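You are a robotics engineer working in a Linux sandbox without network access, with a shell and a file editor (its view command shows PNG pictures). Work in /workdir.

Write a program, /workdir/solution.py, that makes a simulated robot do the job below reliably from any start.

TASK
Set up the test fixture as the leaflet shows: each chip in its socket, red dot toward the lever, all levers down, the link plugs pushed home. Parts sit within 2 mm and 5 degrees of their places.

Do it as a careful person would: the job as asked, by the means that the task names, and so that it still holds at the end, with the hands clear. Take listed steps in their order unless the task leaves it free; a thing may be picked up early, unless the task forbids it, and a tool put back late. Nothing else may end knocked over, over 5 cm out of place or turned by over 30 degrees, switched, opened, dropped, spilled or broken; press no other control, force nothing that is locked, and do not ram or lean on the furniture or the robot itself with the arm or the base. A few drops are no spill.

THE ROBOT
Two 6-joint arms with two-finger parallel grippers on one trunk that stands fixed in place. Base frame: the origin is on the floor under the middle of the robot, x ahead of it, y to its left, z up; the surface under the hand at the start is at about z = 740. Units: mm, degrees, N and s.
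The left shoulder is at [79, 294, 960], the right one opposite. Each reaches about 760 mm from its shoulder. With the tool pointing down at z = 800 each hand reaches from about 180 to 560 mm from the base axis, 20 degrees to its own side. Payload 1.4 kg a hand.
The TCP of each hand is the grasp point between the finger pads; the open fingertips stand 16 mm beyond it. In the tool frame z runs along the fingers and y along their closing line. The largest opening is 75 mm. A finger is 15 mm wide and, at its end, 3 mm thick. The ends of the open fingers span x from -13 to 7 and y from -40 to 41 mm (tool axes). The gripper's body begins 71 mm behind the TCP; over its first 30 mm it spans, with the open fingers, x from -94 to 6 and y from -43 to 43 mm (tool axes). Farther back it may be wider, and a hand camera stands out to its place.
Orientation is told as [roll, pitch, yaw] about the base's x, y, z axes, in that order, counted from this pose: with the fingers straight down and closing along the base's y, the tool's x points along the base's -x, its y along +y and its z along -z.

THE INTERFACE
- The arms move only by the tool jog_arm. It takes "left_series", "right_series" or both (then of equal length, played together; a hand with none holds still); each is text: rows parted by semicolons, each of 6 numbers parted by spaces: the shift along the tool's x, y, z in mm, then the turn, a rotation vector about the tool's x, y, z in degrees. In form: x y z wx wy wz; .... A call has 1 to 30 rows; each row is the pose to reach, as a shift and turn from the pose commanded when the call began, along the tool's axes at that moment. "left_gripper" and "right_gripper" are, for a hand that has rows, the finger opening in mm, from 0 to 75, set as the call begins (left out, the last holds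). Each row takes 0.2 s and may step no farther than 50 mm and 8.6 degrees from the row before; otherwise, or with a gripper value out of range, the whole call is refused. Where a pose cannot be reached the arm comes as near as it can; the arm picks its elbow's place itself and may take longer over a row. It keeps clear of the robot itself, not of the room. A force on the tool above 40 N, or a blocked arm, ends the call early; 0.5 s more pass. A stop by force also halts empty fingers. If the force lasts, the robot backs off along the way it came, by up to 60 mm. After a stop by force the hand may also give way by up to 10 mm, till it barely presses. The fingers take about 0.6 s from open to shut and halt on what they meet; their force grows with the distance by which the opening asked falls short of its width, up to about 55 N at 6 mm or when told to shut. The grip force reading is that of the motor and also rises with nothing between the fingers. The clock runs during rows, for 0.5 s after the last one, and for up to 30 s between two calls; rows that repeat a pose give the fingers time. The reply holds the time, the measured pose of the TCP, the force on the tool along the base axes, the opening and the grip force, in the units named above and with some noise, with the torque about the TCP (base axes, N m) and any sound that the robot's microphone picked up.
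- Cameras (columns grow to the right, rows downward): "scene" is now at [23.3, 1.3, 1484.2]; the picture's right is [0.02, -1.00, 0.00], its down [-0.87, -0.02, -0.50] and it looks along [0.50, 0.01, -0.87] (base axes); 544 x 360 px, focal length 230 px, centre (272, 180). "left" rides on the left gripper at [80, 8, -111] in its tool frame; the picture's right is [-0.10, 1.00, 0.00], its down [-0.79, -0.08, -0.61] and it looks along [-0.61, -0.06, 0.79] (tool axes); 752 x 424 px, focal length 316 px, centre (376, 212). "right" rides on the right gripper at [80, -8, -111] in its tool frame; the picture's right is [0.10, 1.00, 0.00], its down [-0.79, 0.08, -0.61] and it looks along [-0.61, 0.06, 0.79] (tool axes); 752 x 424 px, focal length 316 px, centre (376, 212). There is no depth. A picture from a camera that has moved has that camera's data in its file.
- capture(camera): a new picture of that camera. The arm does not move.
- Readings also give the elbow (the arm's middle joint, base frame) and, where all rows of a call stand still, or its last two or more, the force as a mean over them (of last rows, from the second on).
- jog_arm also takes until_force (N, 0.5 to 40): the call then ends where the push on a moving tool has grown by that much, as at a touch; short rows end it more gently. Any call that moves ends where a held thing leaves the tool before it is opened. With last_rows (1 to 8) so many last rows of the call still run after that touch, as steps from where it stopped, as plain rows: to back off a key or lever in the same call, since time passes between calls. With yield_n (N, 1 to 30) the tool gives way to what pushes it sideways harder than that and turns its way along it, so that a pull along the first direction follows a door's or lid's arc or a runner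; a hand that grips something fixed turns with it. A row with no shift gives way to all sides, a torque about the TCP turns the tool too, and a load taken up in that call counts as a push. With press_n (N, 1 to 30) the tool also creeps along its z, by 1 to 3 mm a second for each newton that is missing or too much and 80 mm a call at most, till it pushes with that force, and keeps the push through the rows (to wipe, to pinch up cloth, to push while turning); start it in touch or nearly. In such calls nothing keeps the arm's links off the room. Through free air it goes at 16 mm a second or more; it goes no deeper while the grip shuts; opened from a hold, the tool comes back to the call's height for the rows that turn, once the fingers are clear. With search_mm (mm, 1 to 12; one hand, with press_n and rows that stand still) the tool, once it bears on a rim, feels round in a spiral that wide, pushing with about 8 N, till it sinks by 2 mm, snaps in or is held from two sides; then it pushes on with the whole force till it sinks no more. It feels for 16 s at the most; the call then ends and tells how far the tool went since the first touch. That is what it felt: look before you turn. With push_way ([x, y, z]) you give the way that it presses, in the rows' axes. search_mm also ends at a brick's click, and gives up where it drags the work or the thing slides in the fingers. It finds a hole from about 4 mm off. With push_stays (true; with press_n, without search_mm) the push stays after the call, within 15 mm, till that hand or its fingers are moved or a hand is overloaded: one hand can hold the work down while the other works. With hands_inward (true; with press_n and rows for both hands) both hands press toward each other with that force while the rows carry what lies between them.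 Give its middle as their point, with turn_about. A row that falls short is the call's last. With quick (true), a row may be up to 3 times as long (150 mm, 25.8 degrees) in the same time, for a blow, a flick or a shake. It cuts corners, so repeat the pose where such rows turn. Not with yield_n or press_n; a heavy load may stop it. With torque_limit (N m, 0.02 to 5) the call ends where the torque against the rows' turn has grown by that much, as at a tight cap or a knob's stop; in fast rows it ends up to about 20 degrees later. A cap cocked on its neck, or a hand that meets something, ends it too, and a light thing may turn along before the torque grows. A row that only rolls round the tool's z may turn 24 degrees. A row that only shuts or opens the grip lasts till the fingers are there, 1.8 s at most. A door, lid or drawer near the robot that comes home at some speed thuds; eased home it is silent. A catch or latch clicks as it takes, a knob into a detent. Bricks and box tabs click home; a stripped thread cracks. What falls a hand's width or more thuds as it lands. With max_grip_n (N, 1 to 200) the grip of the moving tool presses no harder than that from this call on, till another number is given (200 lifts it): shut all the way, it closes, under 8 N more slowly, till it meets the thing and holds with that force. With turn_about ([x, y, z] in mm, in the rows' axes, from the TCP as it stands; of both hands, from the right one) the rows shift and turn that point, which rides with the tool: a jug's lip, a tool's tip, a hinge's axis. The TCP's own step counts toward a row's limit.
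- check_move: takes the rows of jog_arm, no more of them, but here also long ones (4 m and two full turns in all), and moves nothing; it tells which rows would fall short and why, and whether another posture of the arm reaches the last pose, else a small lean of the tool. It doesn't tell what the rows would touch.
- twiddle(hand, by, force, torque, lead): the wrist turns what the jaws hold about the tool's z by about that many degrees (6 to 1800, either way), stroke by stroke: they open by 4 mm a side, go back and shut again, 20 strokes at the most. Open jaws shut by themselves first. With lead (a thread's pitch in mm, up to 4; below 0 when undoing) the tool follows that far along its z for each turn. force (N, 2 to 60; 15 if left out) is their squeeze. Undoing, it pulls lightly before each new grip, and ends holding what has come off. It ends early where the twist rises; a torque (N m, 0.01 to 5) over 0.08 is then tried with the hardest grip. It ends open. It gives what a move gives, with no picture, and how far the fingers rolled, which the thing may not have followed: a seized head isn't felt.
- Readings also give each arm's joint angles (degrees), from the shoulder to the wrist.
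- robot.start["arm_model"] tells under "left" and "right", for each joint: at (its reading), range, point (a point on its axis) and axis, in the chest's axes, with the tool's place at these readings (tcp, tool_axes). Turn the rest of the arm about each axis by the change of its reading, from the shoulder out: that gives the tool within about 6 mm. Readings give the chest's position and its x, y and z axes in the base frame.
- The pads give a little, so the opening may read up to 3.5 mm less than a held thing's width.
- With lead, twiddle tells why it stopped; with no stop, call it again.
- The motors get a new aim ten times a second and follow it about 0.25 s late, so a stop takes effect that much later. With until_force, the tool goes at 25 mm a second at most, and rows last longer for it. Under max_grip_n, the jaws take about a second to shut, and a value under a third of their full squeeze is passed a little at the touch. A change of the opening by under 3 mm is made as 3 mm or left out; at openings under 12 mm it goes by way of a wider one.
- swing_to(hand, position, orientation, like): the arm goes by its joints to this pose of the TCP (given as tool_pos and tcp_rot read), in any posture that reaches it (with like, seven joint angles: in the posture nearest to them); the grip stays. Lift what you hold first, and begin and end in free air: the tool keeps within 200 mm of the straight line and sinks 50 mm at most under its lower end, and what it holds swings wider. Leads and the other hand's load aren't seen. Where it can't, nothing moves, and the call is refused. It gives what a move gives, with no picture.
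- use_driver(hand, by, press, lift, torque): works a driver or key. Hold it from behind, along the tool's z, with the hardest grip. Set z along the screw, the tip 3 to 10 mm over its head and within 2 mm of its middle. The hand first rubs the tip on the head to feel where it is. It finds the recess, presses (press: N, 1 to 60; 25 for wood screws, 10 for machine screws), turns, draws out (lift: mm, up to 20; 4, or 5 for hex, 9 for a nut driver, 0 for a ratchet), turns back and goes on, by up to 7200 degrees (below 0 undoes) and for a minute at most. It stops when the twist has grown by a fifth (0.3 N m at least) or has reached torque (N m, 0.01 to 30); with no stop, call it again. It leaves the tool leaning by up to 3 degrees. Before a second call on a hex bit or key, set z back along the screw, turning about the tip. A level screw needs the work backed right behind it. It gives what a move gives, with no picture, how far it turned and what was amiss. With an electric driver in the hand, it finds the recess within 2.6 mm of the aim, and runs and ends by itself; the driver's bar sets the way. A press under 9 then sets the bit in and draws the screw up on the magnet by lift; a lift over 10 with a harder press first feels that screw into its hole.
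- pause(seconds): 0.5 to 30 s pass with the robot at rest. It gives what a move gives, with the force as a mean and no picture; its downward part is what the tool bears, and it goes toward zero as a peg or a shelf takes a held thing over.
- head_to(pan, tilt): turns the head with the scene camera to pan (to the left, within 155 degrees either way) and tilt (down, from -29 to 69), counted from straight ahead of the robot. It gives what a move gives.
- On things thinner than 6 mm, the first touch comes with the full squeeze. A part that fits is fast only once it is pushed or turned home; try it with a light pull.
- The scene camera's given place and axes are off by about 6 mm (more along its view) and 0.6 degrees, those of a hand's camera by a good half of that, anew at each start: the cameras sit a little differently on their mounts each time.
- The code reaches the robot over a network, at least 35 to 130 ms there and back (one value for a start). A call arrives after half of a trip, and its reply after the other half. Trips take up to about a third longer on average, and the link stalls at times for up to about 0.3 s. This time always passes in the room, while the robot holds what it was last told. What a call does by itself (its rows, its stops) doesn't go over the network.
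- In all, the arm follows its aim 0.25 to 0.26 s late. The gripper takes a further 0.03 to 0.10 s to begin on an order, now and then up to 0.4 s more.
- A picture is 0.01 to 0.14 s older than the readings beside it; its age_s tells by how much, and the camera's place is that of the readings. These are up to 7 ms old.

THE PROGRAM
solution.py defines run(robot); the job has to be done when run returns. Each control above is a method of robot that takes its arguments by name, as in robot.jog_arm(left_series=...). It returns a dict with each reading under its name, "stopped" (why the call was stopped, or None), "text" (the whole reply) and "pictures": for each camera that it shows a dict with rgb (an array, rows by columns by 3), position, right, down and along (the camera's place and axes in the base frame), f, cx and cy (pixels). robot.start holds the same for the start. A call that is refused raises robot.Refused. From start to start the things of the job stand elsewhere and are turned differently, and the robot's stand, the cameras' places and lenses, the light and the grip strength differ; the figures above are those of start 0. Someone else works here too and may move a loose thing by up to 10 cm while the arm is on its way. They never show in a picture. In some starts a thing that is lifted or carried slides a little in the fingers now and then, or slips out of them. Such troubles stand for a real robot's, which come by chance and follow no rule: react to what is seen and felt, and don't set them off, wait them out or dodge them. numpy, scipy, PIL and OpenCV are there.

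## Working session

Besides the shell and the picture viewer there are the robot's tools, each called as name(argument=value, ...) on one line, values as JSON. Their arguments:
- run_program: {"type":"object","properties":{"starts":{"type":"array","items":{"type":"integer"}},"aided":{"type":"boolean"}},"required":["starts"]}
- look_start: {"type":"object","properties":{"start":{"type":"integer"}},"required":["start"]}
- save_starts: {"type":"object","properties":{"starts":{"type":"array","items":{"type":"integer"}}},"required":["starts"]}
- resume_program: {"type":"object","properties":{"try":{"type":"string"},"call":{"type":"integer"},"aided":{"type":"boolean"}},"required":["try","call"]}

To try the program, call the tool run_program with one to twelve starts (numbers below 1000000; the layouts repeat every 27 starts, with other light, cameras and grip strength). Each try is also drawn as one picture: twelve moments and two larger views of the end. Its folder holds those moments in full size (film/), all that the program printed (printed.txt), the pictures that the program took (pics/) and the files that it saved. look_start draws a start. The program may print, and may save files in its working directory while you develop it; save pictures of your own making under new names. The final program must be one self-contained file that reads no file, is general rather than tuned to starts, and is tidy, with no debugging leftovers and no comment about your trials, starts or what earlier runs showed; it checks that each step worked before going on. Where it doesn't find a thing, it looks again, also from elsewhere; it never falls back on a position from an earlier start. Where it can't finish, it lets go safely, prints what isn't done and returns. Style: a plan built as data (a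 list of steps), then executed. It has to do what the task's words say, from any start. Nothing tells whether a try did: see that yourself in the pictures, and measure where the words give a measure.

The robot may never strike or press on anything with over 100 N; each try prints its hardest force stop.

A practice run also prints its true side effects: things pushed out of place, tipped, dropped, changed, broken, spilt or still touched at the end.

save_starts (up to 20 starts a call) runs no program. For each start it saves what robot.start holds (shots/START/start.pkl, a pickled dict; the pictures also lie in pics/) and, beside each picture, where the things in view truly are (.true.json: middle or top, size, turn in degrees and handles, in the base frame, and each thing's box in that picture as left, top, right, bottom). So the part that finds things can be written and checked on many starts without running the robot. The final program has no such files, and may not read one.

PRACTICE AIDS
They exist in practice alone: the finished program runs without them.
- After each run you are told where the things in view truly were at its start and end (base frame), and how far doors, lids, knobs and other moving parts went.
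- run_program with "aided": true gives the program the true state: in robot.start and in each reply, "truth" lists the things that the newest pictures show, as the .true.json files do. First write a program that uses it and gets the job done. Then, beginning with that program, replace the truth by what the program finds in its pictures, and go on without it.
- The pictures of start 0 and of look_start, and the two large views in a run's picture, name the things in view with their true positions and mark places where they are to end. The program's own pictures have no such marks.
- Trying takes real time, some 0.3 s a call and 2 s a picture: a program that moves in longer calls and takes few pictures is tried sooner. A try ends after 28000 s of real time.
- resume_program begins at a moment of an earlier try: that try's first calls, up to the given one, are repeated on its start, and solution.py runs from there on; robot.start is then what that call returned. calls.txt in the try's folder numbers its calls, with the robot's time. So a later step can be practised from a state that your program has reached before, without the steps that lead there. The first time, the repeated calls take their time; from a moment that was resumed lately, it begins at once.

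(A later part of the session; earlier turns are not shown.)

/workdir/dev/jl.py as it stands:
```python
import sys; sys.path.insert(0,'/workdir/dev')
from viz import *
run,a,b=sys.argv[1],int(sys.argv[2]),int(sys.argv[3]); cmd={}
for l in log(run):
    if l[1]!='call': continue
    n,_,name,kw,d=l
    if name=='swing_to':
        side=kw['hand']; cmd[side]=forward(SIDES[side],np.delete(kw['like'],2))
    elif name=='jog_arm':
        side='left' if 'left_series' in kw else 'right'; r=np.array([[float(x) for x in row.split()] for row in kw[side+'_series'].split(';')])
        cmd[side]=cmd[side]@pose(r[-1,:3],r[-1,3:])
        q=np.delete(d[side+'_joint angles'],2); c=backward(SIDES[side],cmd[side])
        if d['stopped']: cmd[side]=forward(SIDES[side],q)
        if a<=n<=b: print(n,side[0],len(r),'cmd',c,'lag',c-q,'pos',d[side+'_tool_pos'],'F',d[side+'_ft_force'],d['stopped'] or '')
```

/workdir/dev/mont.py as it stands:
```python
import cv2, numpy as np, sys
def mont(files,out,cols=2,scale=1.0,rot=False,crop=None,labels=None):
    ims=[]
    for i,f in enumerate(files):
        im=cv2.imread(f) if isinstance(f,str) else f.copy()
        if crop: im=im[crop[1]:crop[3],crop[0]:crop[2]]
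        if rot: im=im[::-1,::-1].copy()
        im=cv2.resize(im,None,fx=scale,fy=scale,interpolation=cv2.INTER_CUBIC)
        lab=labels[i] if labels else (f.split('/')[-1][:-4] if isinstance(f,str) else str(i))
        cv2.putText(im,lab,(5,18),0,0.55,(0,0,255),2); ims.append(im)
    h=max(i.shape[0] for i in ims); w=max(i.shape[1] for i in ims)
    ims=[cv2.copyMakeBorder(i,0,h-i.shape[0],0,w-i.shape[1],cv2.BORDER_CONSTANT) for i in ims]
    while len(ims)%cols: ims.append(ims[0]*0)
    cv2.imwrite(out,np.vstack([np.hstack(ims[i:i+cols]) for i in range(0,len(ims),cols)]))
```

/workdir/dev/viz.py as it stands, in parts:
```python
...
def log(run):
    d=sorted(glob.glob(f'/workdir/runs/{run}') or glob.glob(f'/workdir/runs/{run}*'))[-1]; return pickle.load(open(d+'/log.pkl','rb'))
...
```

run_program(starts=[27,35,38,40], aided=true)

```text
start 27: the program ran to its end; ended at 2467 s after 871 calls; force stops 0; side effects: none; picture: runs/021_start27/film.png
truly, at the start (base frame, mm): white chip middle [497.0, 238.0, 755.0], turned -101.0 degrees; purple chip middle [428.0, 301.0, 755.0], turned 79.0 degrees; grey chip middle [488.0, 191.0, 755.0], turned -101.0 degrees; purple chip middle [409.0, 206.0, 755.0], turned -101.0 degrees; white chip middle [419.0, 253.0, 755.0], turned 79.0 degrees; grey chip middle [506.0, 285.0, 755.0], turned -101.0 degrees; red link plug middle [368.0, -70.0, 746.0], turned -13.0 degrees; yellow link plug middle [343.0, -196.0, 746.0], turned -134.0 degrees; blue link plug middle [556.0, -257.0, 746.0], turned -84.0 degrees; white link plug middle [573.0, -446.0, 746.0], turned 28.0 degrees; socket four lever middle [454.0, -81.0, 801.0], turned to 0.0 degrees (shut 90.0, open 0.0); socket three lever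 middle [454.0, -31.0, 801.0], turned to 0.0 degrees (shut 90.0, open 0.0); socket five lever middle [454.0, -131.0, 801.0], turned to 0.0 degrees (shut 90.0, open 0.0); socket two lever middle [454.0, 19.0, 801.0], turned to 0.0 degrees (shut 90.0, open 0.0); socket one lever middle [454.0, 69.0, 801.0], turned to 0.0 degrees (shut 90.0, open 0.0); chip rest middle [458.0, 246.0, 748.0], turned -101.0 degrees
truly, at the end (base frame, mm): white chip middle [497.0, 238.0, 755.0], turned -101.0 degrees; purple chip middle [428.0, 301.0, 755.0], turned 79.0 degrees; grey chip middle [488.0, 191.0, 755.0], turned -101.0 degrees; purple chip middle [409.0, 206.0, 755.0], turned -101.0 degrees; white chip middle [419.0, 253.0, 755.0], turned 79.0 degrees; grey chip middle [506.0, 285.0, 755.0], turned -101.0 degrees; red link plug middle [368.0, -70.0, 746.0], turned -13.0 degrees; yellow link plug middle [566.0, -194.0, 788.0], turned 90.0 degrees; blue link plug middle [556.0, -257.0, 746.0], turned -84.0 degrees; white link plug middle [573.0, -446.0, 746.0], turned 28.0 degrees; chip rest middle [458.0, 246.0, 748.0], turned -101.0 degrees; plug holder middle [490.0, -350.0, 751.0], turned -90.0 degrees; socket six lever middle [454.0, -181.0, 801.0], turned to 0.0 degrees (shut 90.0, open 0.0); socket five lever middle [454.0, -131.0, 801.0], turned to 0.0 degrees (shut 90.0, open 0.0); leaflet middle [765.0, -38.0, 873.0], turned -82.0 degrees; socket four lever middle [454.0, -81.0, 801.0], turned to 0.0 degrees (shut 90.0, open 0.0)
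truly, parts that move: socket four lever turns from 90 (shut) to 0 (open) degrees: 0 at the start, 0 to 0 on the way, 0 at the end; socket three lever turns from 90 (shut) to 0 (open) degrees: 0 at the start, 0 to 0 on the way, 0 at the end; socket five lever turns from 90 (shut) to 0 (open) degrees: 0 at the start, 0 to 0 on the way, 0 at the end; socket two lever turns from 90 (shut) to 0 (open) degrees: 0 at the start, 0 to 0 on the way, 0 at the end; socket one lever turns from 90 (shut) to 0 (open) degrees: 0 at the start, 0 to 0 on the way, 0 at the end; socket six lever turns from 90 (shut) to 0 (open) degrees: 0 at the start, 0 to 0 on the way, 0 at the end
                          ~~~~~~~^^^^^^^^^^^^^^^^^^^^^^^^^^^
  File "solution.py", line 1370, in pick_up
    things = search(bench, Kind, colour, near)
  File "solution.py", line 1143, in search
    raise Trouble(f'no {colour} {Kind.kind} is in sight')
<run_path>.Trouble: no yellow plug is in sight

start 35: the program ran to its end; ended at 1142 s after 594 calls; force stops 0; side effects: tb link red is still touched; picture: runs/021_start35/film.png
truly, at the start (base frame, mm): white chip middle [534.0, 327.0, 755.0], turned -79.0 degrees; purple chip middle [447.0, 358.0, 755.0], turned 101.0 degrees; grey chip middle [544.0, 280.0, 755.0], turned -79.0 degrees; purple chip middle [465.0, 264.0, 755.0], turned -79.0 degrees; white chip middle [456.0, 311.0, 755.0], turned 101.0 degrees; grey chip middle [525.0, 374.0, 755.0], turned -79.0 degrees; red link plug middle [562.0, -333.0, 746.0], turned -176.0 degrees; yellow link plug middle [313.0, 31.0, 746.0], turned 58.0 degrees; blue link plug middle [317.0, -82.0, 746.0], turned -118.0 degrees; white link plug middle [432.0, -176.0, 746.0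], turned -97.0 degrees; socket five lever middle [454.0, -31.0, 801.0], turned to 0.0 degrees (shut 90.0, open 0.0); socket six lever middle [454.0, -81.0, 801.0], turned to 0.0 degrees (shut 90.0, open 0.0); socket four lever middle [454.0, 19.0, 801.0], turned to 0.0 degrees (shut 90.0, open 0.0); socket three lever middle [454.0, 69.0, 801.0], turned to 0.0 degrees (shut 90.0, open 0.0); socket two lever middle [454.0, 119.0, 801.0], turned to 0.0 degrees (shut 90.0, open 0.0); socket one lever middle [454.0, 169.0, 801.0], turned to 0.0 degrees (shut 90.0, open 0.0)
truly, at the end (base frame, mm): purple chip middle [447.0, 358.0, 755.0], turned 101.0 degrees; grey chip middle [544.0, 280.0, 755.0], turned -79.0 degrees; white chip middle [456.0, 311.0, 755.0], turned 101.0 degrees; red link plug middle [566.0, 155.0, 795.0], turned 90.0 degrees; yellow link plug middle [313.0, 31.0, 746.0], turned 58.0 degrees; blue link plug middle [317.0, -82.0, 746.0], turned -118.0 degrees; white link plug middle [432.0, -176.0, 746.0], turned -97.0 degrees; socket one lever middle [454.0, 169.0, 801.0], turned to 0.0 degrees (shut 90.0, open 0.0); socket two lever middle [454.0, 119.0, 801.0], turned to 0.0 degrees (shut 90.0, open 0.0); chip rest middle [495.0, 319.0, 748.0], turned -79.0 degrees; leaflet middle [788.0, 150.0, 873.0], turned -77.0 degrees; plug holder middle [490.0, -250.0, 751.0], turned -90.0 degrees
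truly, parts that move: socket five lever turns from 90 (shut) to 0 (open) degrees: 0 at the start, 0 to 0 on the way, 0 at the end; socket six lever turns from 90 (shut) to 0 (open) degrees: 0 at the start, 0 to 0 on the way, 0 at the end; socket four lever turns from 90 (shut) to 0 (open) degrees: 0 at the start, 0 to 0 on the way, 0 at the end; socket three lever turns from 90 (shut) to 0 (open) degrees: 0 at the start, 0 to 0 on the way, 0 at the end; socket two lever turns from 90 (shut) to 0 (open) degrees: 0 at the start, 0 to 0 on the way, 0 at the end; socket one lever turns from 90 (shut) to 0 (open) degrees: 0 at the start, 0 to 0 on the way, 0 at the end

start 38: the program ran to its end; ended at 1681 s after 640 calls; force stops 0; side effects: none; picture: runs/021_start38/film.png
truly, at the start (base frame, mm): white chip middle [615.0, 164.0, 755.0], turned -92.0 degrees; purple chip middle [537.0, 214.0, 755.0], turned 88.0 degrees; grey chip middle [614.0, 116.0, 755.0], turned -92.0 degrees; purple chip middle [534.0, 119.0, 755.0], turned -92.0 degrees; white chip middle [535.0, 167.0, 755.0], turned 88.0 degrees; grey chip middle [617.0, 212.0, 755.0], turned -92.0 degrees; red link plug middle [338.0, -289.0, 746.0], turned 99.0 degrees; yellow link plug middle [428.0, -516.0, 746.0], turned 35.0 degrees; blue link plug middle [367.0, -351.0, 746.0], turned 83.0 degrees; white link plug middle [508.0, -536.0, 746.0], turned -8.0 degrees; plug holder middle [490.0, -400.0, 751.0], turned -90.0 degrees; socket six lever middle [454.0, -231.0, 801.0], turned to 0.0 degrees (shut 90.0, open 0.0); socket five lever middle [454.0, -181.0, 801.0], turned to 0.0 degrees (shut 90.0, open 0.0)
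truly, at the end (base frame, mm): white chip middle [615.0, 164.0, 755.0], turned -92.0 degrees; purple chip middle [537.0, 214.0, 755.0], turned 88.0 degrees; grey chip middle [614.0, 116.0, 755.0], turned -92.0 degrees; grey chip middle [617.0, 212.0, 755.0], turned -92.0 degrees; red link plug middle [338.0, -289.0, 746.0], turned 99.0 degrees; yellow link plug middle [428.0, -516.0, 746.0], turned 35.0 degrees; blue link plug middle [367.0, -351.0, 746.0], turned 83.0 degrees; white link plug middle [346.0, -210.0, 761.0], turned 180.0 degrees; socket two lever middle [454.0, -31.0, 801.0], turned to 0.0 degrees (shut 90.0, open 0.0); socket three lever middle [454.0, -81.0, 801.0], turned to 0.0 degrees (shut 90.0, open 0.0); socket four lever middle [454.0, -131.0, 801.0], turned to 0.0 degrees (shut 90.0, open 0.0); socket five lever middle [454.0, -181.0, 801.0], turned to 0.0 degrees (shut 90.0, open 0.0); socket six lever middle [454.0, -231.0, 801.0], turned to 0.0 degrees (shut 90.0, open 0.0); plug holder middle [490.0, -400.0, 751.0], turned -90.0 degrees; chip rest middle [575.0, 165.0, 748.0], turned -92.0 degrees
truly, parts that move: socket six lever turns from 90 (shut) to 0 (open) degrees: 0 at the start, 0 to 0 on the way, 0 at the end; socket five lever turns from 90 (shut) to 0 (open) degrees: 0 at the start, 0 to 0 on the way, 0 at the end; socket four lever turns from 90 (shut) to 0 (open) degrees: 0 at the start, 0 to 0 on the way, 0 at the end; socket three lever turns from 90 (shut) to 0 (open) degrees: 0 at the start, 0 to 0 on the way, 0 at the end; socket two lever turns from 90 (shut) to 0 (open) degrees: 0 at the start, 0 to 0 on the way, 0 at the end; socket one lever turns from 90 (shut) to 0 (open) degrees: 0 at the start, 0 to 0 on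 the way, 0 at the end
~~~~^^^^^^^^^^^^^^^^^^^^^^^^^^^
  File "solution.py", line 1372, in pick_up
    inspect(bench, things[0])
    ~~~~~~~^^^^^^^^^^^^^^^^^^
  File "solution.py", line 1173, in inspect
    raise Trouble(f'the {plug.colour} plug is not where it was')
<run_path>.Trouble: the white plug is not where it was

start 40: the program ran to its end; ended at 361 s after 184 calls; force stops 0; side effects: tb link white is still touched; picture: runs/021_start40/film.png
truly, at the start (base frame, mm): white chip middle [567.0, 176.0, 755.0], turned -124.0 degrees; purple chip middle [528.0, 261.0, 755.0], turned 56.0 degrees; grey chip middle [540.0, 136.0, 755.0], turned -124.0 degrees; purple chip middle [474.0, 181.0, 755.0], turned -124.0 degrees; white chip middle [501.0, 221.0, 755.0], turned 56.0 degrees; grey chip middle [594.0, 216.0, 755.0], turned -124.0 degrees; red link plug middle [321.0, -177.0, 746.0], turned 3.0 degrees; yellow link plug middle [327.0, -497.0, 746.0], turned -118.0 degrees; blue link plug middle [583.0, -481.0, 746.0], turned -118.0 degrees; white link plug middle [435.0, -460.0, 746.0], turned -133.0 degrees; socket five lever middle [454.0, -181.0, 801.0], turned to 0.0 degrees (shut 90.0, open 0.0); socket four lever middle [454.0, -131.0, 801.0], turned to 0.0 degrees (shut 90.0, open 0.0); socket six lever middle [454.0, -231.0, 801.0], turned to 0.0 degrees (shut 90.0, open 0.0); socket three lever middle [454.0, -81.0, 801.0], turned to 0.0 degrees (shut 90.0, open 0.0); socket two lever middle [454.0, -31.0, 801.0], turned to 0.0 degrees (shut 90.0, open 0.0); socket one lever middle [454.0, 19.0, 801.0], turned to 0.0 degrees (shut 90.0, open 0.0)
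truly, at the end (base frame, mm): white chip middle [567.0, 176.0, 755.0], turned -124.0 degrees; purple chip middle [528.0, 261.0, 755.0], turned 56.0 degrees; grey chip middle [540.0, 136.0, 755.0], turned -124.0 degrees; purple chip middle [474.0, 181.0, 755.0], turned -124.0 degrees; white chip middle [501.0, 221.0, 755.0], turned 56.0 degrees; grey chip middle [594.0, 216.0, 755.0], turned -124.0 degrees; red link plug middle [321.0, -177.0, 746.0], turned 3.0 degrees; blue link plug middle [583.0, -481.0, 746.0], turned -118.0 degrees; white link plug middle [567.0, -244.0, 795.0], turned 89.0 degrees; socket six lever middle [454.0, -231.0, 801.0], turned to 0.0 degrees (shut 90.0, open 0.0); socket five lever middle [454.0, -181.0, 801.0], turned to 0.0 degrees (shut 90.0, open 0.0); socket four lever middle [454.0, -131.0, 801.0], turned to 0.0 degrees (shut 90.0, open 0.0); plug holder middle [490.0, -400.0, 751.0], turned -90.0 degrees; socket three lever middle [454.0, -81.0, 801.0], turned to 0.0 degrees (shut 90.0, open 0.0); leaflet middle [752.0, -223.0, 873.0], turned -87.0 degrees; socket two lever middle [454.0, -31.0, 801.0], turned to 0.0 degrees (shut 90.0, open 0.0)
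truly, parts that move: socket five lever turns from 90 (shut) to 0 (open) degrees: 0 at the start, 0 to 0 on the way, 0 at the end; socket four lever turns from 90 (shut) to 0 (open) degrees: 0 at the start, 0 to 0 on the way, 0 at the end; socket six lever turns from 90 (shut) to 0 (open) degrees: 0 at the start, 0 to 0 on the way, 0 at the end; socket three lever turns from 90 (shut) to 0 (open) degrees: 0 at the start, 0 to 0 on the way, 0 at the end; socket two lever turns from 90 (shut) to 0 (open) degrees: 0 at the start, 0 to 0 on the way, 0 at the end; socket one lever turns from 90 (shut) to 0 (open) degrees: 0 at the start, 0 to 0 on the way, 0 at the end
```

```bash
cd /workdir; for r in 021_start27 021_start35 021_start38 021_start40; do echo == $r; grep "hover\|rubbed\|push\|home\|TROUBLE\|route" runs/$r/out.txt | sed 's/  */ /g; s/\[ /[/g; s/(array(//; s/)//g' | cut -c1-110 | head -48; done
```

```text
== 021_start27
[35] route yellow 8.03 right 63 [341.2 -193.95 745.23] 135.27
[52] route yellow 1.68 right 0 [358.56 -260.92 745.74] 105.02
[68] hover 2 (0, 0 4 [-0.93 -0.19 1.73] [-7.45, 6.54, 2. ], 1
[70] rubbed [-0.27 0.48 -5.72] [4.5 1. 0.1] [-5.45, 6.54, -5. ], 0
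[75] hover 2 (3, 0 4 [0.58 0.42 3.31] [-4.45, 7.54, 4. ], 0
[77] rubbed [-1.7 1.26 -6.86] [3.5 1.6 2.1] [-5.45, 6.54, -6. ], 1
[82] hover 2 (-3, 0 4 [-1.54 -0.28 5.54] [-7.45, 6.54, 6. ], 0
[84] rubbed [-4.43 -0.47 -1.2 ] [2. 0.8 3.2] [-9.45, 5.54, 0. ], 0
[86] rubbed [-3.35 1.62 -1.11] [3.8 0.5 2.7] [-7.45, 7.54, 0. ], 0
[91] hover 2 (0, 2 4 [-2.43 2.13 0.2 ] [-8.45, 9.54, 1. ], 1
[93] rubbed [-2.83 6.21 -1.51] [2.5 1.3 3.6] [-7.45, 10.54, 0. ], 0
[95] rubbed [-1.58 3.5 -4.2 ] [3.4 1.9 1.5] [-5.45, 6.54, -3. ], 0
[100] hover 2 (2, -2 6 [1.38 -2.53 4.48] [-5.45, 6.54, 6. ], 0
[102] rubbed [-1.73 0.34 -11.81] [4.3 0.9 0. ] [-5.45, 6.54, -9. ], 1
[107] hover 2 (-2, -2 6 [-3.01 -3.21 3.05] [-7.45, 3.54, 3. ], 0
[109] rubbed [-4.28 -2.37 -2.17] [0.7 -0.1 3.4] [-7.45, 3.54, 0. ], 1
[111] rubbed [-2.59 0.95 -8.03] [6.1 1.8 1.6] [-5.45, 6.54, -7. ], 1
[116] hover 2 (0, 0 6 [-1.39 -1.01 2.63] [-5.45, 5.54, 3. ], 1
[118] rubbed [-2.62 0.51 -11.74] [4.5 0.8 2.6] [-5.45, 6.54, -10. ], 0
[125] hover 5 (0, 0 4 [0.19 -1.5 0. ] [-3.95, 5.53, 0. ], 1
[127] rubbed [-1.34 2.4 -5.9 ] [8.9 0.9 -2.9] [-3.95, 6.53, -5. ], 1
[132] hover 5 (3, 0 4 [0.14 -1.7 -0.65] [-3.95, 5.53, 0. ], 1
[134] rubbed [-1.26 2.54 -7.17] [4.1 0. 0.4] [-3.95, 6.53, -6. ], 0
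[139] hover 5 (-3, 0 4 [-2.75 -1.96 3.7 ] [-6.95, 4.53, 4. ], 1
[141] rubbed [-3.39 -0.42 -1.34] [2.2 -0.3 2.4] [-6.95, 6.53, 0. ], 1
[143] rubbed [-3.61 0.81 -7.14] [10.9 0.1 -4.1] [-4.95, 6.53, -6. ], 5
[148] hover 5 (0, 2 4 [-4.62 0.14 -5.44] [-5.95, 6.53, -6. ], 6
[150] rubbed [-5. 0.66 -7.06] [2.8 -1.5 0.1] [-5.95, 7.53, -6. ], 6
[155] hover 5 (2, -2 6 [-4.12 0.2 -6.43] [-5.95, 6.53, -6. ], 7
[157] rubbed [-5.54 2.54 -9.06] [1.2 -0.4 4.2] [-5.95, 6.53, -6. ], 7
[162] hover 5 (-2, -2 6 [-2.45 -3.68 2.04] [-3.95, 3.53, 3. ], 9
[164] rubbed [-5.59 -3.06 -2.99] [-0.1 -1.5 6.2] [-5.95, 2.53, 0. ], 8
[166] rubbed [-3.35 -0.29 -3.13] [2.7 0. 2.7] [-5.95, 5.53, 0. ], 2
[171] hover 5 (0, 0 6 [-0.33 -1.3 -0.06] [-4.95, 5.53, 0. ], 1
[173] rubbed [-3.25 2.49 -9.36] [8.1 1. -2.4] [-4.95, 6.53, -8. ], 3
[177] TROUBLE the right arm was stopped: stopped in row 16 (right hand: the held thing left the tool; the comm
[351] TROUBLE no yellow plug is in sight
[478] TROUBLE no yellow plug is in sight
[608] TROUBLE no yellow plug is in sight
[740] TROUBLE no yellow plug is in sight
[870] TROUBLE no yellow plug is in sight
== 021_start35
[31] route red 10.22 right 90 [569. -333. 745.04] 93.26
[48] route red 2.04 left 0 [338.09 78.51 744.42] 74.88
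[53] TROUBLE the red plug is not where it was
[63] route red 2.06 left 0 [338.66 77.26 744.53] 75.46
[80] hover 0 (0, 0 4 [-2.94 0.94 -0.08] [-12.9 , 7.52, 0. ], 0
[82] rubbed [0.06 1. -5.1 ] [8.1 -1.4 -2.3] [-8.9 , 6.52, -5. ], 1
[84] rubbed [0.11 1.44 -5.86] [9.7 -2.1 -3.2] [-8.9 , 7.52, -5. ], 1
[89] hover 0 (3, 0 4 [-0.62 1.12 -0.87] [-8.9 , 7.52, 0. ], 0
[91] rubbed [-1.66 1.11 -6.89] [4.2 -0.8 0.2] [-8.9 , 7.52, -6. ], 1
[96] hover 0 (-3, 0 4 [-4.33 0.57 0.58] [-12.9 , 7.52, 1. ], 0
[98] rubbed [-3.47 1.48 -1.51] [3. -2.1 2.4] [-12.9 , 7.52, 0. ], 1
[100] rubbed [-1.28 1.06 -3.83] [8. -1.7 -1.7] [-9.9 , 7.52, -2. ], 2
[105] hover 0 (0, 2 4 [-0.6 1.13 3.19] [-9.9 , 8.52, 4. ], 1
[107] rubbed [-1. 0.86 -5.77] [6.5 -1.9 -2.8] [-8.9 , 7.52, -5. ], 1
[112] hover 0 (2, -2 6 [-0.63 -1.37 0.6 ] [-9.9 , 5.52, 1. ], 0
[114] rubbed [-1.43 0.44 -11.22] [9.3 -3.5 -1.5] [-8.9 , 6.52, -9. ], 0
[119] hover 0 (-2, -2 6 [-2.84 -1.78 1.43] [-11.9 , 5.52, 2. ], 0
[121] rubbed [-2.99 0.25 -2.57] [2.7 -1.4 4.1] [-11.9 , 5.52, 0. ], 1
[123] rubbed [-2.49 0.05 -10.76] [13.6 -2.8 -4.6] [-9.9 , 7.52, -9. ], 3
[128] hover 0 (0, 0 6 [-1.02 0.59 1.36] [-9.9 , 7.52, 2. ], 2
[130] rubbed [-1.84 0.3 -8.11] [9.4 -2.7 -1.8] [-9.9 , 7.52, -6. ], 2
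[137] hover 2 (0, 0 4 [-1.61 0.42 2. ] [-10.55, 7.52, 3. ], 2
[139] rubbed [-0.9 0.26 -6.49] [5.4 -1.7 -0.3] [-9.55, 6.52, -5. ], 2
[144] hover 2 (3, 0 4 [1.29 0.39 1.33] [-8.55, 6.52, 2. ], 2
[146] rubbed [-0.32 1.58 -6.64] [2.5 -3.2 1.4] [-9.55, 6.52, -6. ], 2
[151] hover 2 (-3, 0 4 [-3.66 1.07 1.9 ] [-12.55, 8.52, 3. ], 2
[153] rubbed [-2.35 0.21 -1.88] [3.4 -1.7 1.3] [-11.55, 6.52, -1. ], 3
[155] rubbed [-1.29 0.4 -6.13] [9.9 -5.1 -4.1] [-9.55, 7.52, -5. ], 4
[160] hover 2 (0, 2 4 [-1.42 2.84 0.82] [-10.55, 9.52, 2. ], 2
[162] rubbed [-0.26 1.72 -6.63] [4.4 -2.4 0.1] [-9.55, 7.52, -5. ], 3
[167] hover 2 (2, -2 6 [0.11 -0.1 0.26] [-8.55, 6.52, 1. ], 2
[169] rubbed [-1.35 0.55 -11.69] [5.8 -2.8 1.9] [-9.55, 6.52, -10. ], 2
[174] hover 2 (-2, -2 6 [-2.5 -1.4 2.05] [-11.55, 5.52, 3. ], 2
[176] rubbed [-1.57 -0.16 -7.31] [6.7 -2.5 -0.2] [-9.55, 7.52, -5. ], 3
[181] hover 2 (0, 0 6 [-1.75 1.07 0.93] [-10.55, 8.52, 2. ], 2
[183] rubbed [-1.64 0.38 -9.72] [5.9 -3.2 -0.4] [-9.55, 6.52, -7. ], 2
[192] rubbed [-2.67 -0.91 -6.87] [7.7 -1.8 -1.6] [-9.9 , 7.52, -6. ], 2
[194] push 10 [-3.78 -0.26 -14.1 ] [-2.6 0.6 13. ] [-9.9 , 6.52, -10. ], 3
[196] push 16 [-7.3 0.37 -19.33] [-1.5 0.3 18.3] [-9.9 , 6.52, -12. ], 2
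[198] push 22 [-10.4 3.04 -29.99] [1.9 -1.5 20.9] [-8.9 , 6.52, -16. ], 1
[199] TROUBLE the left arm was stopped: stopped in row 6 (left hand: the arm was blocked; the commanded pose i
[207] hover 0 (0, 0 4 [-2.88 -1.75 -13.01] [-9.9 , 7.52, -14. ], 2
[209] rubbed [-3.31 -1.1 -14.32] [14.5 -3.6 -6.5] [-9.9 , 6.52, -14. ], 2
[214] hover 0 (3, 0 4 [-2.68 -1.47 -13.01] [-9.9 , 6.52, -13. ], 2
[216] rubbed [-3.53 -1. -14.38] [12.3 -2.8 -4.9] [-9.9 , 6.52, -13. ], 2
[221] hover 0 (-3, 0 4 [-3.07 -1.76 -12.43] [-9.9 , 7.52, -13. ], 2
[223] rubbed [-3.48 -1.21 -13.75] [15.5 -3.9 -8.1] [-9.9 , 6.52, -13. ], 2
[228] hover 0 (0, 2 4 [-2.63 -1.83 -12.18] [-9.9 , 7.52, -13. ], 2
== 021_start38
[33] route white 8.8 right 150 [516.6 -545.16 745.46] -97.78
[51] route white 2.01 right 0 [359.3 -199.67 746.46] 89.81
[66] hover 5 (0, 0 4 [-2.82 -0.22 1.89] [-11.63, 3.43, 0. ], 1
[68] rubbed [-2.97 2.03 -7.68] [7.9 -0.6 -3.1] [-9.63, 3.43, -9. ], 0
[73] hover 5 (3, 0 4 [1.79 0.34 4.17] [-7.63, 4.43, 3. ], 1
[75] rubbed [-1.91 1.75 -9.19] [8.3 -0.4 -3.2] [-9.63, 3.43, -10. ], 0
[80] hover 5 (-3, 0 4 [-5.14 -0.13 2.77] [-13.63, 3.43, 1. ], 1
[82] rubbed [-3.58 2.54 -5.13] [8.1 -0.1 -3.2] [-10.63, 3.43, -6. ], 3
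[84] rubbed [-4.34 2.85 -7.38] [12.3 -0.8 -6. ] [-10.63, 3.43, -9. ], 3
[89] hover 5 (0, 2 4 [-4.44 2.39 -5.73] [-10.63, 3.43, -9. ], 4
[91] rubbed [-4.95 2.76 -7.67] [7. -1. -1.] [-10.63, 3.43, -9. ], 4
[96] hover 5 (2, -2 6 [-3.71 0.26 -6.32] [-10.63, 3.43, -8. ], 5
[98] rubbed [-4.69 2.91 -9.24] [5.9 0.4 0.9] [-10.63, 3.43, -8. ], 4
[103] hover 5 (-2, -2 6 [-3.76 0.19 -6.15] [-10.63, 3.43, -8. ], 4
[105] rubbed [-4.83 2.74 -8.47] [8.4 -0.2 -1.4] [-10.63, 3.43, -8. ], 4
[110] hover 5 (0, 0 6 [-4.68 0.32 -3.89] [-11.63, 3.43, -6. ], 6
[112] rubbed [-5.78 0.68 -6.97] [3.3 -0.8 3.4] [-11.63, 3.43, -7. ], 6
[116] TROUBLE the right arm has not followed
[124] hover 5 (0, 0 4 [-5.83 0.58 2.02] [-6.63, 3.43, -5. ], 9
[126] rubbed [-5.46 2.71 0.64] [-4.5 -0.7 7.1] [-6.63, 3.43, -5. ], 10
[128] rubbed [-4.04 2.33 -0.1 ] [1.6 -1.4 3.8] [-6.63, 3.43, -5. ], 11
[133] hover 5 (3, 0 4 [3.31 -0.2 4.01] [2.37, 3.43, 0. ], 4
[135] rubbed [5.42 2.25 2.38] [3.3 0.7 1.8] [2.37, 3.43, 0. ], 11
[137] rubbed [0.42 2.03 -3.64] [3.8 0.7 0.9] [-3.63, 3.43, -4. ], 18
[142] hover 5 (-3, 0 4 [-4.51 -0.3 2.43] [-9.63, 3.43, 0. ], 18
[144] rubbed [-2.45 2.61 0.02] [2.8 -0.2 1.2] [-8.63, 3.43, -2. ], 26
[146] rubbed [-6.42 2.03 -3.77] [4.2 -1.2 0.8] [-16.63, 2.43, -5. ], 42
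[151] hover 5 (0, 2 4 [-3.42 0.66 2.89] [-13.63, 6.43, 0. ], 42
[153] rubbed [-4.5 3.48 -5.41] [3. -0.7 1.8] [-15.63, 6.43, -7. ], 49
[158] hover 5 (2, -2 6 [-1.54 -3.28 0.32] [-13.63, 1.43, -4. ], 49
[160] rubbed [-3.77 -0.95 -4.91] [2.4 0.7 3.3] [-14.63, 1.43, -7. ], 52
[162] rubbed [-5.58 -0.16 -7.75] [2.7 -0.9 4.1] [-17.63, 1.43, -9. ], 59
[167] hover 5 (-2, -2 6 [-3.04 -2.95 0.68] [-16.63, 1.43, -2. ], 58
[169] rubbed [-10.43 -1.06 -7.84] [3. -0.6 4.5] [-22.63, 0.43, -10. ], 60
[174] hover 5 (0, 0 6 [-3.96 -1.4 -1.43] [-17.63, 3.43, -4. ], 60
[176] rubbed [-8.19 1.11 -8.6 ] [1.6 0.1 4.6] [-20.63, 3.43, -10. ], 62
[183] hover 3 (0, 0 4 [-2.96 -0.13 0.96] [-17.08, 3.43, -5. ], 61
[185] rubbed [-4.58 -0.34 -4.89] [2.3 0. 1.9] [-18.08, 2.43, -10. ], 61
[187] rubbed [-4.58 1.01 -4.94] [3.1 -0.2 2. ] [-18.08, 3.43, -10. ], 61
[192] hover 3 (3, 0 4 [-1.52 -2.12 -1.67] [-17.08, 3.43, -7. ], 61
[194] rubbed [-2.69 0.62 -5.26] [2.8 1.4 1.5] [-16.08, 3.43, -10. ], 62
[199] hover 3 (-3, 0 4 [-3.62 -0.26 2.6 ] [-18.08, 3.43, -3. ], 60
[201] rubbed [-8.09 0.3 -4.65] [0.8 -0.5 3.5] [-21.08, 1.43, -10. ], 61
[203] rubbed [-6.32 1.93 -4.72] [3.7 -0.6 3. ] [-19.08, 3.43, -10. ], 62
[208] hover 3 (0, 2 4 [-3.67 0.83 -1.65] [-16.08, 4.43, -7. ], 62
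[210] rubbed [-6.14 3.29 -5.87] [2.9 0.2 2.5] [-17.08, 4.43, -10. ], 63
[215] hover 3 (2, -2 6 [0.53 -0.3 4.23] [-14.08, 3.43, -2. ], 62
[217] rubbed [-5.35 0.39 -5.41] [1. -0.8 5.5] [-18.08, 1.43, -10. ], 63
== 021_start40
[31] route white 8.39 right 93 [426.69 -450.25 745.44] 135.96
[48] route white 2.02 right 0 [358.16 -319.9 746.33] -105.73
[66] hover 5 (0, 0 4 [-0.5 -0.19 2.85] [1.63, -5.07, 2. ], 0
[68] rubbed [-0.84 0.43 -4.6 ] [5.5 -1.4 -3.4] [2.63, -4.07, -5. ], 0
[70] rubbed [-3.12 0.82 -7.99] [11.9 -1.3 -6. ] [1.63, -4.07, -9. ], 3
[75] hover 5 (3, 0 4 [1.66 2.75 3.72] [6.63, -1.07, 3. ], 8
[77] rubbed [1.1 4.75 -0.76] [1.9 0.2 3.8] [6.63, -2.07, 0. ], 8
[79] rubbed [2.03 4.24 -0.51] [3. -0.5 1.9] [6.63, -3.07, 0. ], 6
[84] hover 5 (-3, 0 4 [-5.18 0.99 4.18] [-0.37, -3.07, 4. ], 5
[86] rubbed [-4.65 2.54 -3.57] [9.1 -0.5 -2.8] [0.63, -4.07, -4. ], 5
[88] rubbed [-5.29 3.14 -5.83] [11.7 -1.5 -4.9] [0.63, -4.07, -7. ], 6
[93] hover 5 (0, 2 4 [-4.06 0.72 1.27] [1.63, -3.07, 0. ], 7
[95] rubbed [-6.53 0.54 -5.23] [3.3 -1.9 -0.1] [0.63, -4.07, -5. ], 7
[100] hover 5 (2, -2 6 [-1.74 -2.16 -0.45] [3.63, -4.07, 1. ], 7
[102] rubbed [-6.3 0.32 -8.99] [4.2 -0.1 1.4] [0.63, -4.07, -6. ], 6
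[107] hover 5 (-2, -2 6 [-5.13 -0.76 1.32] [1.63, -5.07, 2. ], 8
[109] rubbed [-8.51 2.63 -7.16] [4.8 -0.3 1.1] [0.63, -4.07, -5. ], 8
[114] hover 5 (0, 0 6 [-2.89 -0.75 3.51] [4.63, -5.07, 3. ], 9
[116] rubbed [-4.06 0.74 -1.62] [1. -0.3 5.1] [4.63, -5.07, 0. ], 8
[118] rubbed [-5.93 1.66 -3.97] [5. -0.3 1.9] [1.63, -4.07, -3. ], 4
[125] hover 3 (0, 0 4 [-2.08 -1.61 0.54] [1.33, -5.07, 0. ], 4
[127] rubbed [-3.63 0.88 -5.86] [3.3 -0.5 -0.2] [1.33, -4.07, -6. ], 4
[132] hover 3 (3, 0 4 [-0.19 -0.85 0.8 ] [5.33, -5.07, 0. ], 7
[134] rubbed [1.35 0.73 -0.54] [2.5 -0.5 3.8] [7.33, -4.07, 0. ], 7
[136] rubbed [1.23 2.62 -0.48] [2.1 0.2 2.9] [6.33, -2.07, 0. ], 6
[141] hover 3 (-3, 0 4 [-2.8 -0.8 1.86] [1.33, -2.07, 2. ], 5
[143] rubbed [-5.23 0.98 -5.47] [7.1 -0.5 -1.6] [0.33, -4.07, -4. ], 5
[148] hover 3 (0, 2 4 [-1.81 1.7 0.51] [3.33, -4.07, 0. ], 6
[150] rubbed [-3.39 2.27 -1.05] [0.1 -0.8 3.2] [2.33, -4.07, 0. ], 6
[152] rubbed [-5.7 2.62 -6.73] [4. -0.4 0.3] [0.33, -4.07, -6. ], 5
[157] hover 3 (2, -2 6 [-3.45 0.23 -5.42] [1.33, -4.07, -6. ], 5
[159] rubbed [-5.45 3. -9.3 ] [3.8 1.4 2.2] [1.33, -4.07, -7. ], 5
[164] hover 3 (-2, -2 6 [-4.56 3.39 -5.67] [0.33, -4.07, -7. ], 6
[166] rubbed [-5.76 3.57 -8.56] [7.2 0.6 -1.1] [0.33, -4.07, -7. ], 6
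[171] hover 3 (0, 0 6 [-4.84 3.21 -5.39] [0.33, -4.07, -7. ], 5
[173] rubbed [-6.06 3.3 -8.79] [4.3 0.3 2.1] [0.33, -4.07, -7. ], 6
[182] rubbed [-2.29 3.34 -1.15] [1.4 0.2 4.8] [4.63, -4.07, 0. ], 9
[184] rubbed [-1.89 3.73 -0.87] [2. -0.2 2.7] [4.63, -3.07, 0. ], 8
```

```bash
cd /workdir && python3 dev/jl.py 021_start35 190 200 | sed 's/  */ /g' | cut -c1-250; python3 - <<'EOF'
import sys; sys.path.insert(0,'dev')
from viz import *
for l in log('021_start35'):
    if l[1]=='call' and l[0] in (197,199):
        r=np.array([[float(x) for x in row.split()] for row in l[3]['left_series'].split(';')]); print(r); print(l[4]['text'][:200], '...', l[4]['text'][-500:]); print(l[4]['left_gripper_force'])
EOF
python3 dev/jl.py 018_start27 0 500 | awk '{print}' | grep -E "F \[[-0-9.]+, [-0-9.]+, (1[5-9]|[23][0-9])\." | sed 's/  */ /g' | cut -c1-200; grep -h "turn " runs/017_start*/out.txt | awk '{print $3}' | sort -n | uniq -c
```

```text
191 l 29 cmd [ 20.54 40.23 118.18 -26.7 106.44 8.07] lag [-0.06 0.43 1.68 5.6 -0.26 -1.03] pos [554.9, 157.8, 795.0] F [7.7, -1.8, -1.6] 
193 l 6 cmd [ 20.68 45.42 118.62 -22.94 105.78 8.26] lag [ 0.18 4.62 2.22 9.76 -0.72 -0.74] pos [554.0, 158.4, 787.9] F [-2.6, 0.6, 13.0] 
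195 l 6 cmd [ 20.68 47.97 120.17 -16.56 104.89 8.26] lag [ 0.08 6.67 3.67 15.84 -1.71 -0.64] pos [550.8, 158.8, 782.9] F [-1.5, 0.3, 18.3] 
197 l 6 cmd [ 20.69 50.52 121.72 -10.17 104. 8.26] lag [ 0.09 8.02 5.42 22.13 -2.6 -0.34] pos [548.2, 161.1, 772.5] F [1.9, -1.5, 20.9] 
199 l 6 cmd [ 20.69 53.07 123.27 -3.79 103.11 8.25] lag [-0.01 10.87 6.57 32.11 -3.79 -0.45] pos [556.2, 158.0, 783.8] F [-3.9, -1.0, 7.8] stopped in row 6 (left hand): the arm was blocked; the commanded pose is now the measured one
200 l 6 cmd [ 20.49 37.99 116.47 -32.09 107.09 8.35] lag [ 0.09 -3.41 1.57 -0.99 0.99 -0.85] pos [557.2, 156.7, 786.7] F [8.9, -2.0, -8.8] 
[[14.54  1.09  0.32 -0.15  2.54  0.32]
 [28.99  2.58  0.09 -0.3   5.08  0.98]
 [43.34  3.4  -0.67 -0.53  7.62  0.58]
 [57.5   6.22 -1.98 -0.58 10.17  2.62]
 [57.53  5.15 -1.97 -0.7  10.16  1.22]
 [57.5   6.22 -1.98 -0.58 10.17  2.62]]
time: 396.7
left_tool_pos: [548.2, 161.1, 772.5]
left_tcp_rot: [4.9, -55.0, -6.2]
left_ft_force: [1.9, -1.5, 20.9]
left_ft_torque: [0.11, -0.16, 0.09]
left_grip_width: 29.1
left_gripper_force: 38.7
le ... : [300.6, -412.3, 1017.4]
right_tcp_rot: [0.0, -14.9, -24.9]
right_ft_force: [-0.4, -0.5, 0.4]
right_ft_torque: [-0.01, -0.02, -0.01]
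right_grip_width: 41.1
right_gripper_force: 0.1
right_joint angles: [-25.0, -5.1, 0.0, 100.2, 70.0, 89.9, -0.1]
right_elbow: [56.9, -299.0, 1223.0]
left joints allow a turn about the tool's z of: [130.0, -110.0]
chest position: [-0.2, -0.2, 959.9]
chest axes: [[1.0, 0.0, 0.0004], [0.0, 1.0, 0.0001], [-0.0004, -0.0001, 1.0]]
head pan, tilt: [-0.1, 55.9]
heard: snap
38.7
[[14.2   0.95  0.69 -0.15  2.55  0.28]
 [28.31  2.3   0.84 -0.31  5.1   0.9 ]
 [42.32  2.96  0.45 -0.53  7.65  0.46]
 [56.16  5.62 -0.49 -0.58 10.21  2.46]
 [56.2   4.55 -0.48 -0.71 10.2   1.06]
 [56.16  5.62 -0.49 -0.58 10.21  2.46]]
time: 399.2
left_tool_pos: [556.2, 158.0, 783.8]
left_tcp_rot: [3.3, -58.5, -4.6]
left_ft_force: [-3.9, -1.0, 7.8]
left_ft_torque: [0.11, 0.35, 0.11]
left_grip_width: 29.1
left_gripper_force: 38.1
lef ... right_ft_torque: [0.01, -0.03, 0.0]
right_grip_width: 41.1
right_gripper_force: 0.1
right_joint angles: [-25.0, -5.1, 0.0, 100.2, 70.0, 89.9, -0.1]
right_elbow: [56.9, -299.0, 1223.0]
left joints allow a turn about the tool's z of: [130.0, -110.0]
chest position: [-0.1, -0.1, 959.9]
chest axes: [[1.0, 0.0002, 0.0002], [-0.0002, 1.0, 0.0], [-0.0002, 0.0, 1.0]]
head pan, tilt: [-0.1, 55.9]
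stops so far: 1
stopped in row 6 (left hand): the arm was blocked; the commanded pose is now the measured one
38.1
500 l 5 cmd [ 29.46 57.74 79.95 30.03 103.77 23.43] lag [ 0.06 6.54 4.05 8.53 -2.83 -0.67] pos [552.0, 57.4, 801.3] F [-1.7, 0.4, 16.2] 
      1 
      8 5.0
      6 7.0
      6 9.0
      9 11.0
      5 13.0
      2 15.0
      2 17.0
      4 19.0
      2 21.0
      2 23.0
      3 25.0
```

```bash
cd /workdir && wc -l src/* && cat build.py
```

```text
   72 src/10_geometry.py
   58 src/20_kinematics.py
  190 src/30_vision.py
  108 src/35_shapes.py
  147 src/37_things.py
  216 src/40_arm.py
  305 src/50_bench.py
  308 src/60_handling.py
   60 src/70_chips.py
   80 src/75_levers.py
   30 src/80_plugs.py
 1574 total
import sys, glob, re
arg = sys.argv[1] if len(sys.argv) > 1 else None
src = ''.join(open(f).read() for f in sorted(glob.glob('/workdir/src/*.py')))
if arg == 'final':
    out = ''.join(l for l in src.splitlines(True) if not l.rstrip().endswith('#dev'))
else:
    out = src + '\n' + open('/workdir/dev/rec.py').read() + '\n' + (open(arg).read() if arg else '') + '\nrun = recorded(run)\n'
open('/workdir/solution.py', 'w').write(out)
open('/workdir/dev/lib.py', 'w').write(src + '\nnp.set_printoptions(precision=2, suppress=True, linewidth=200)\ndef note(*a): pass\ndef keep(*a): pass\n')
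compile(out, 'solution.py', 'exec'); print('built', len(out.splitlines()), 'lines')
```

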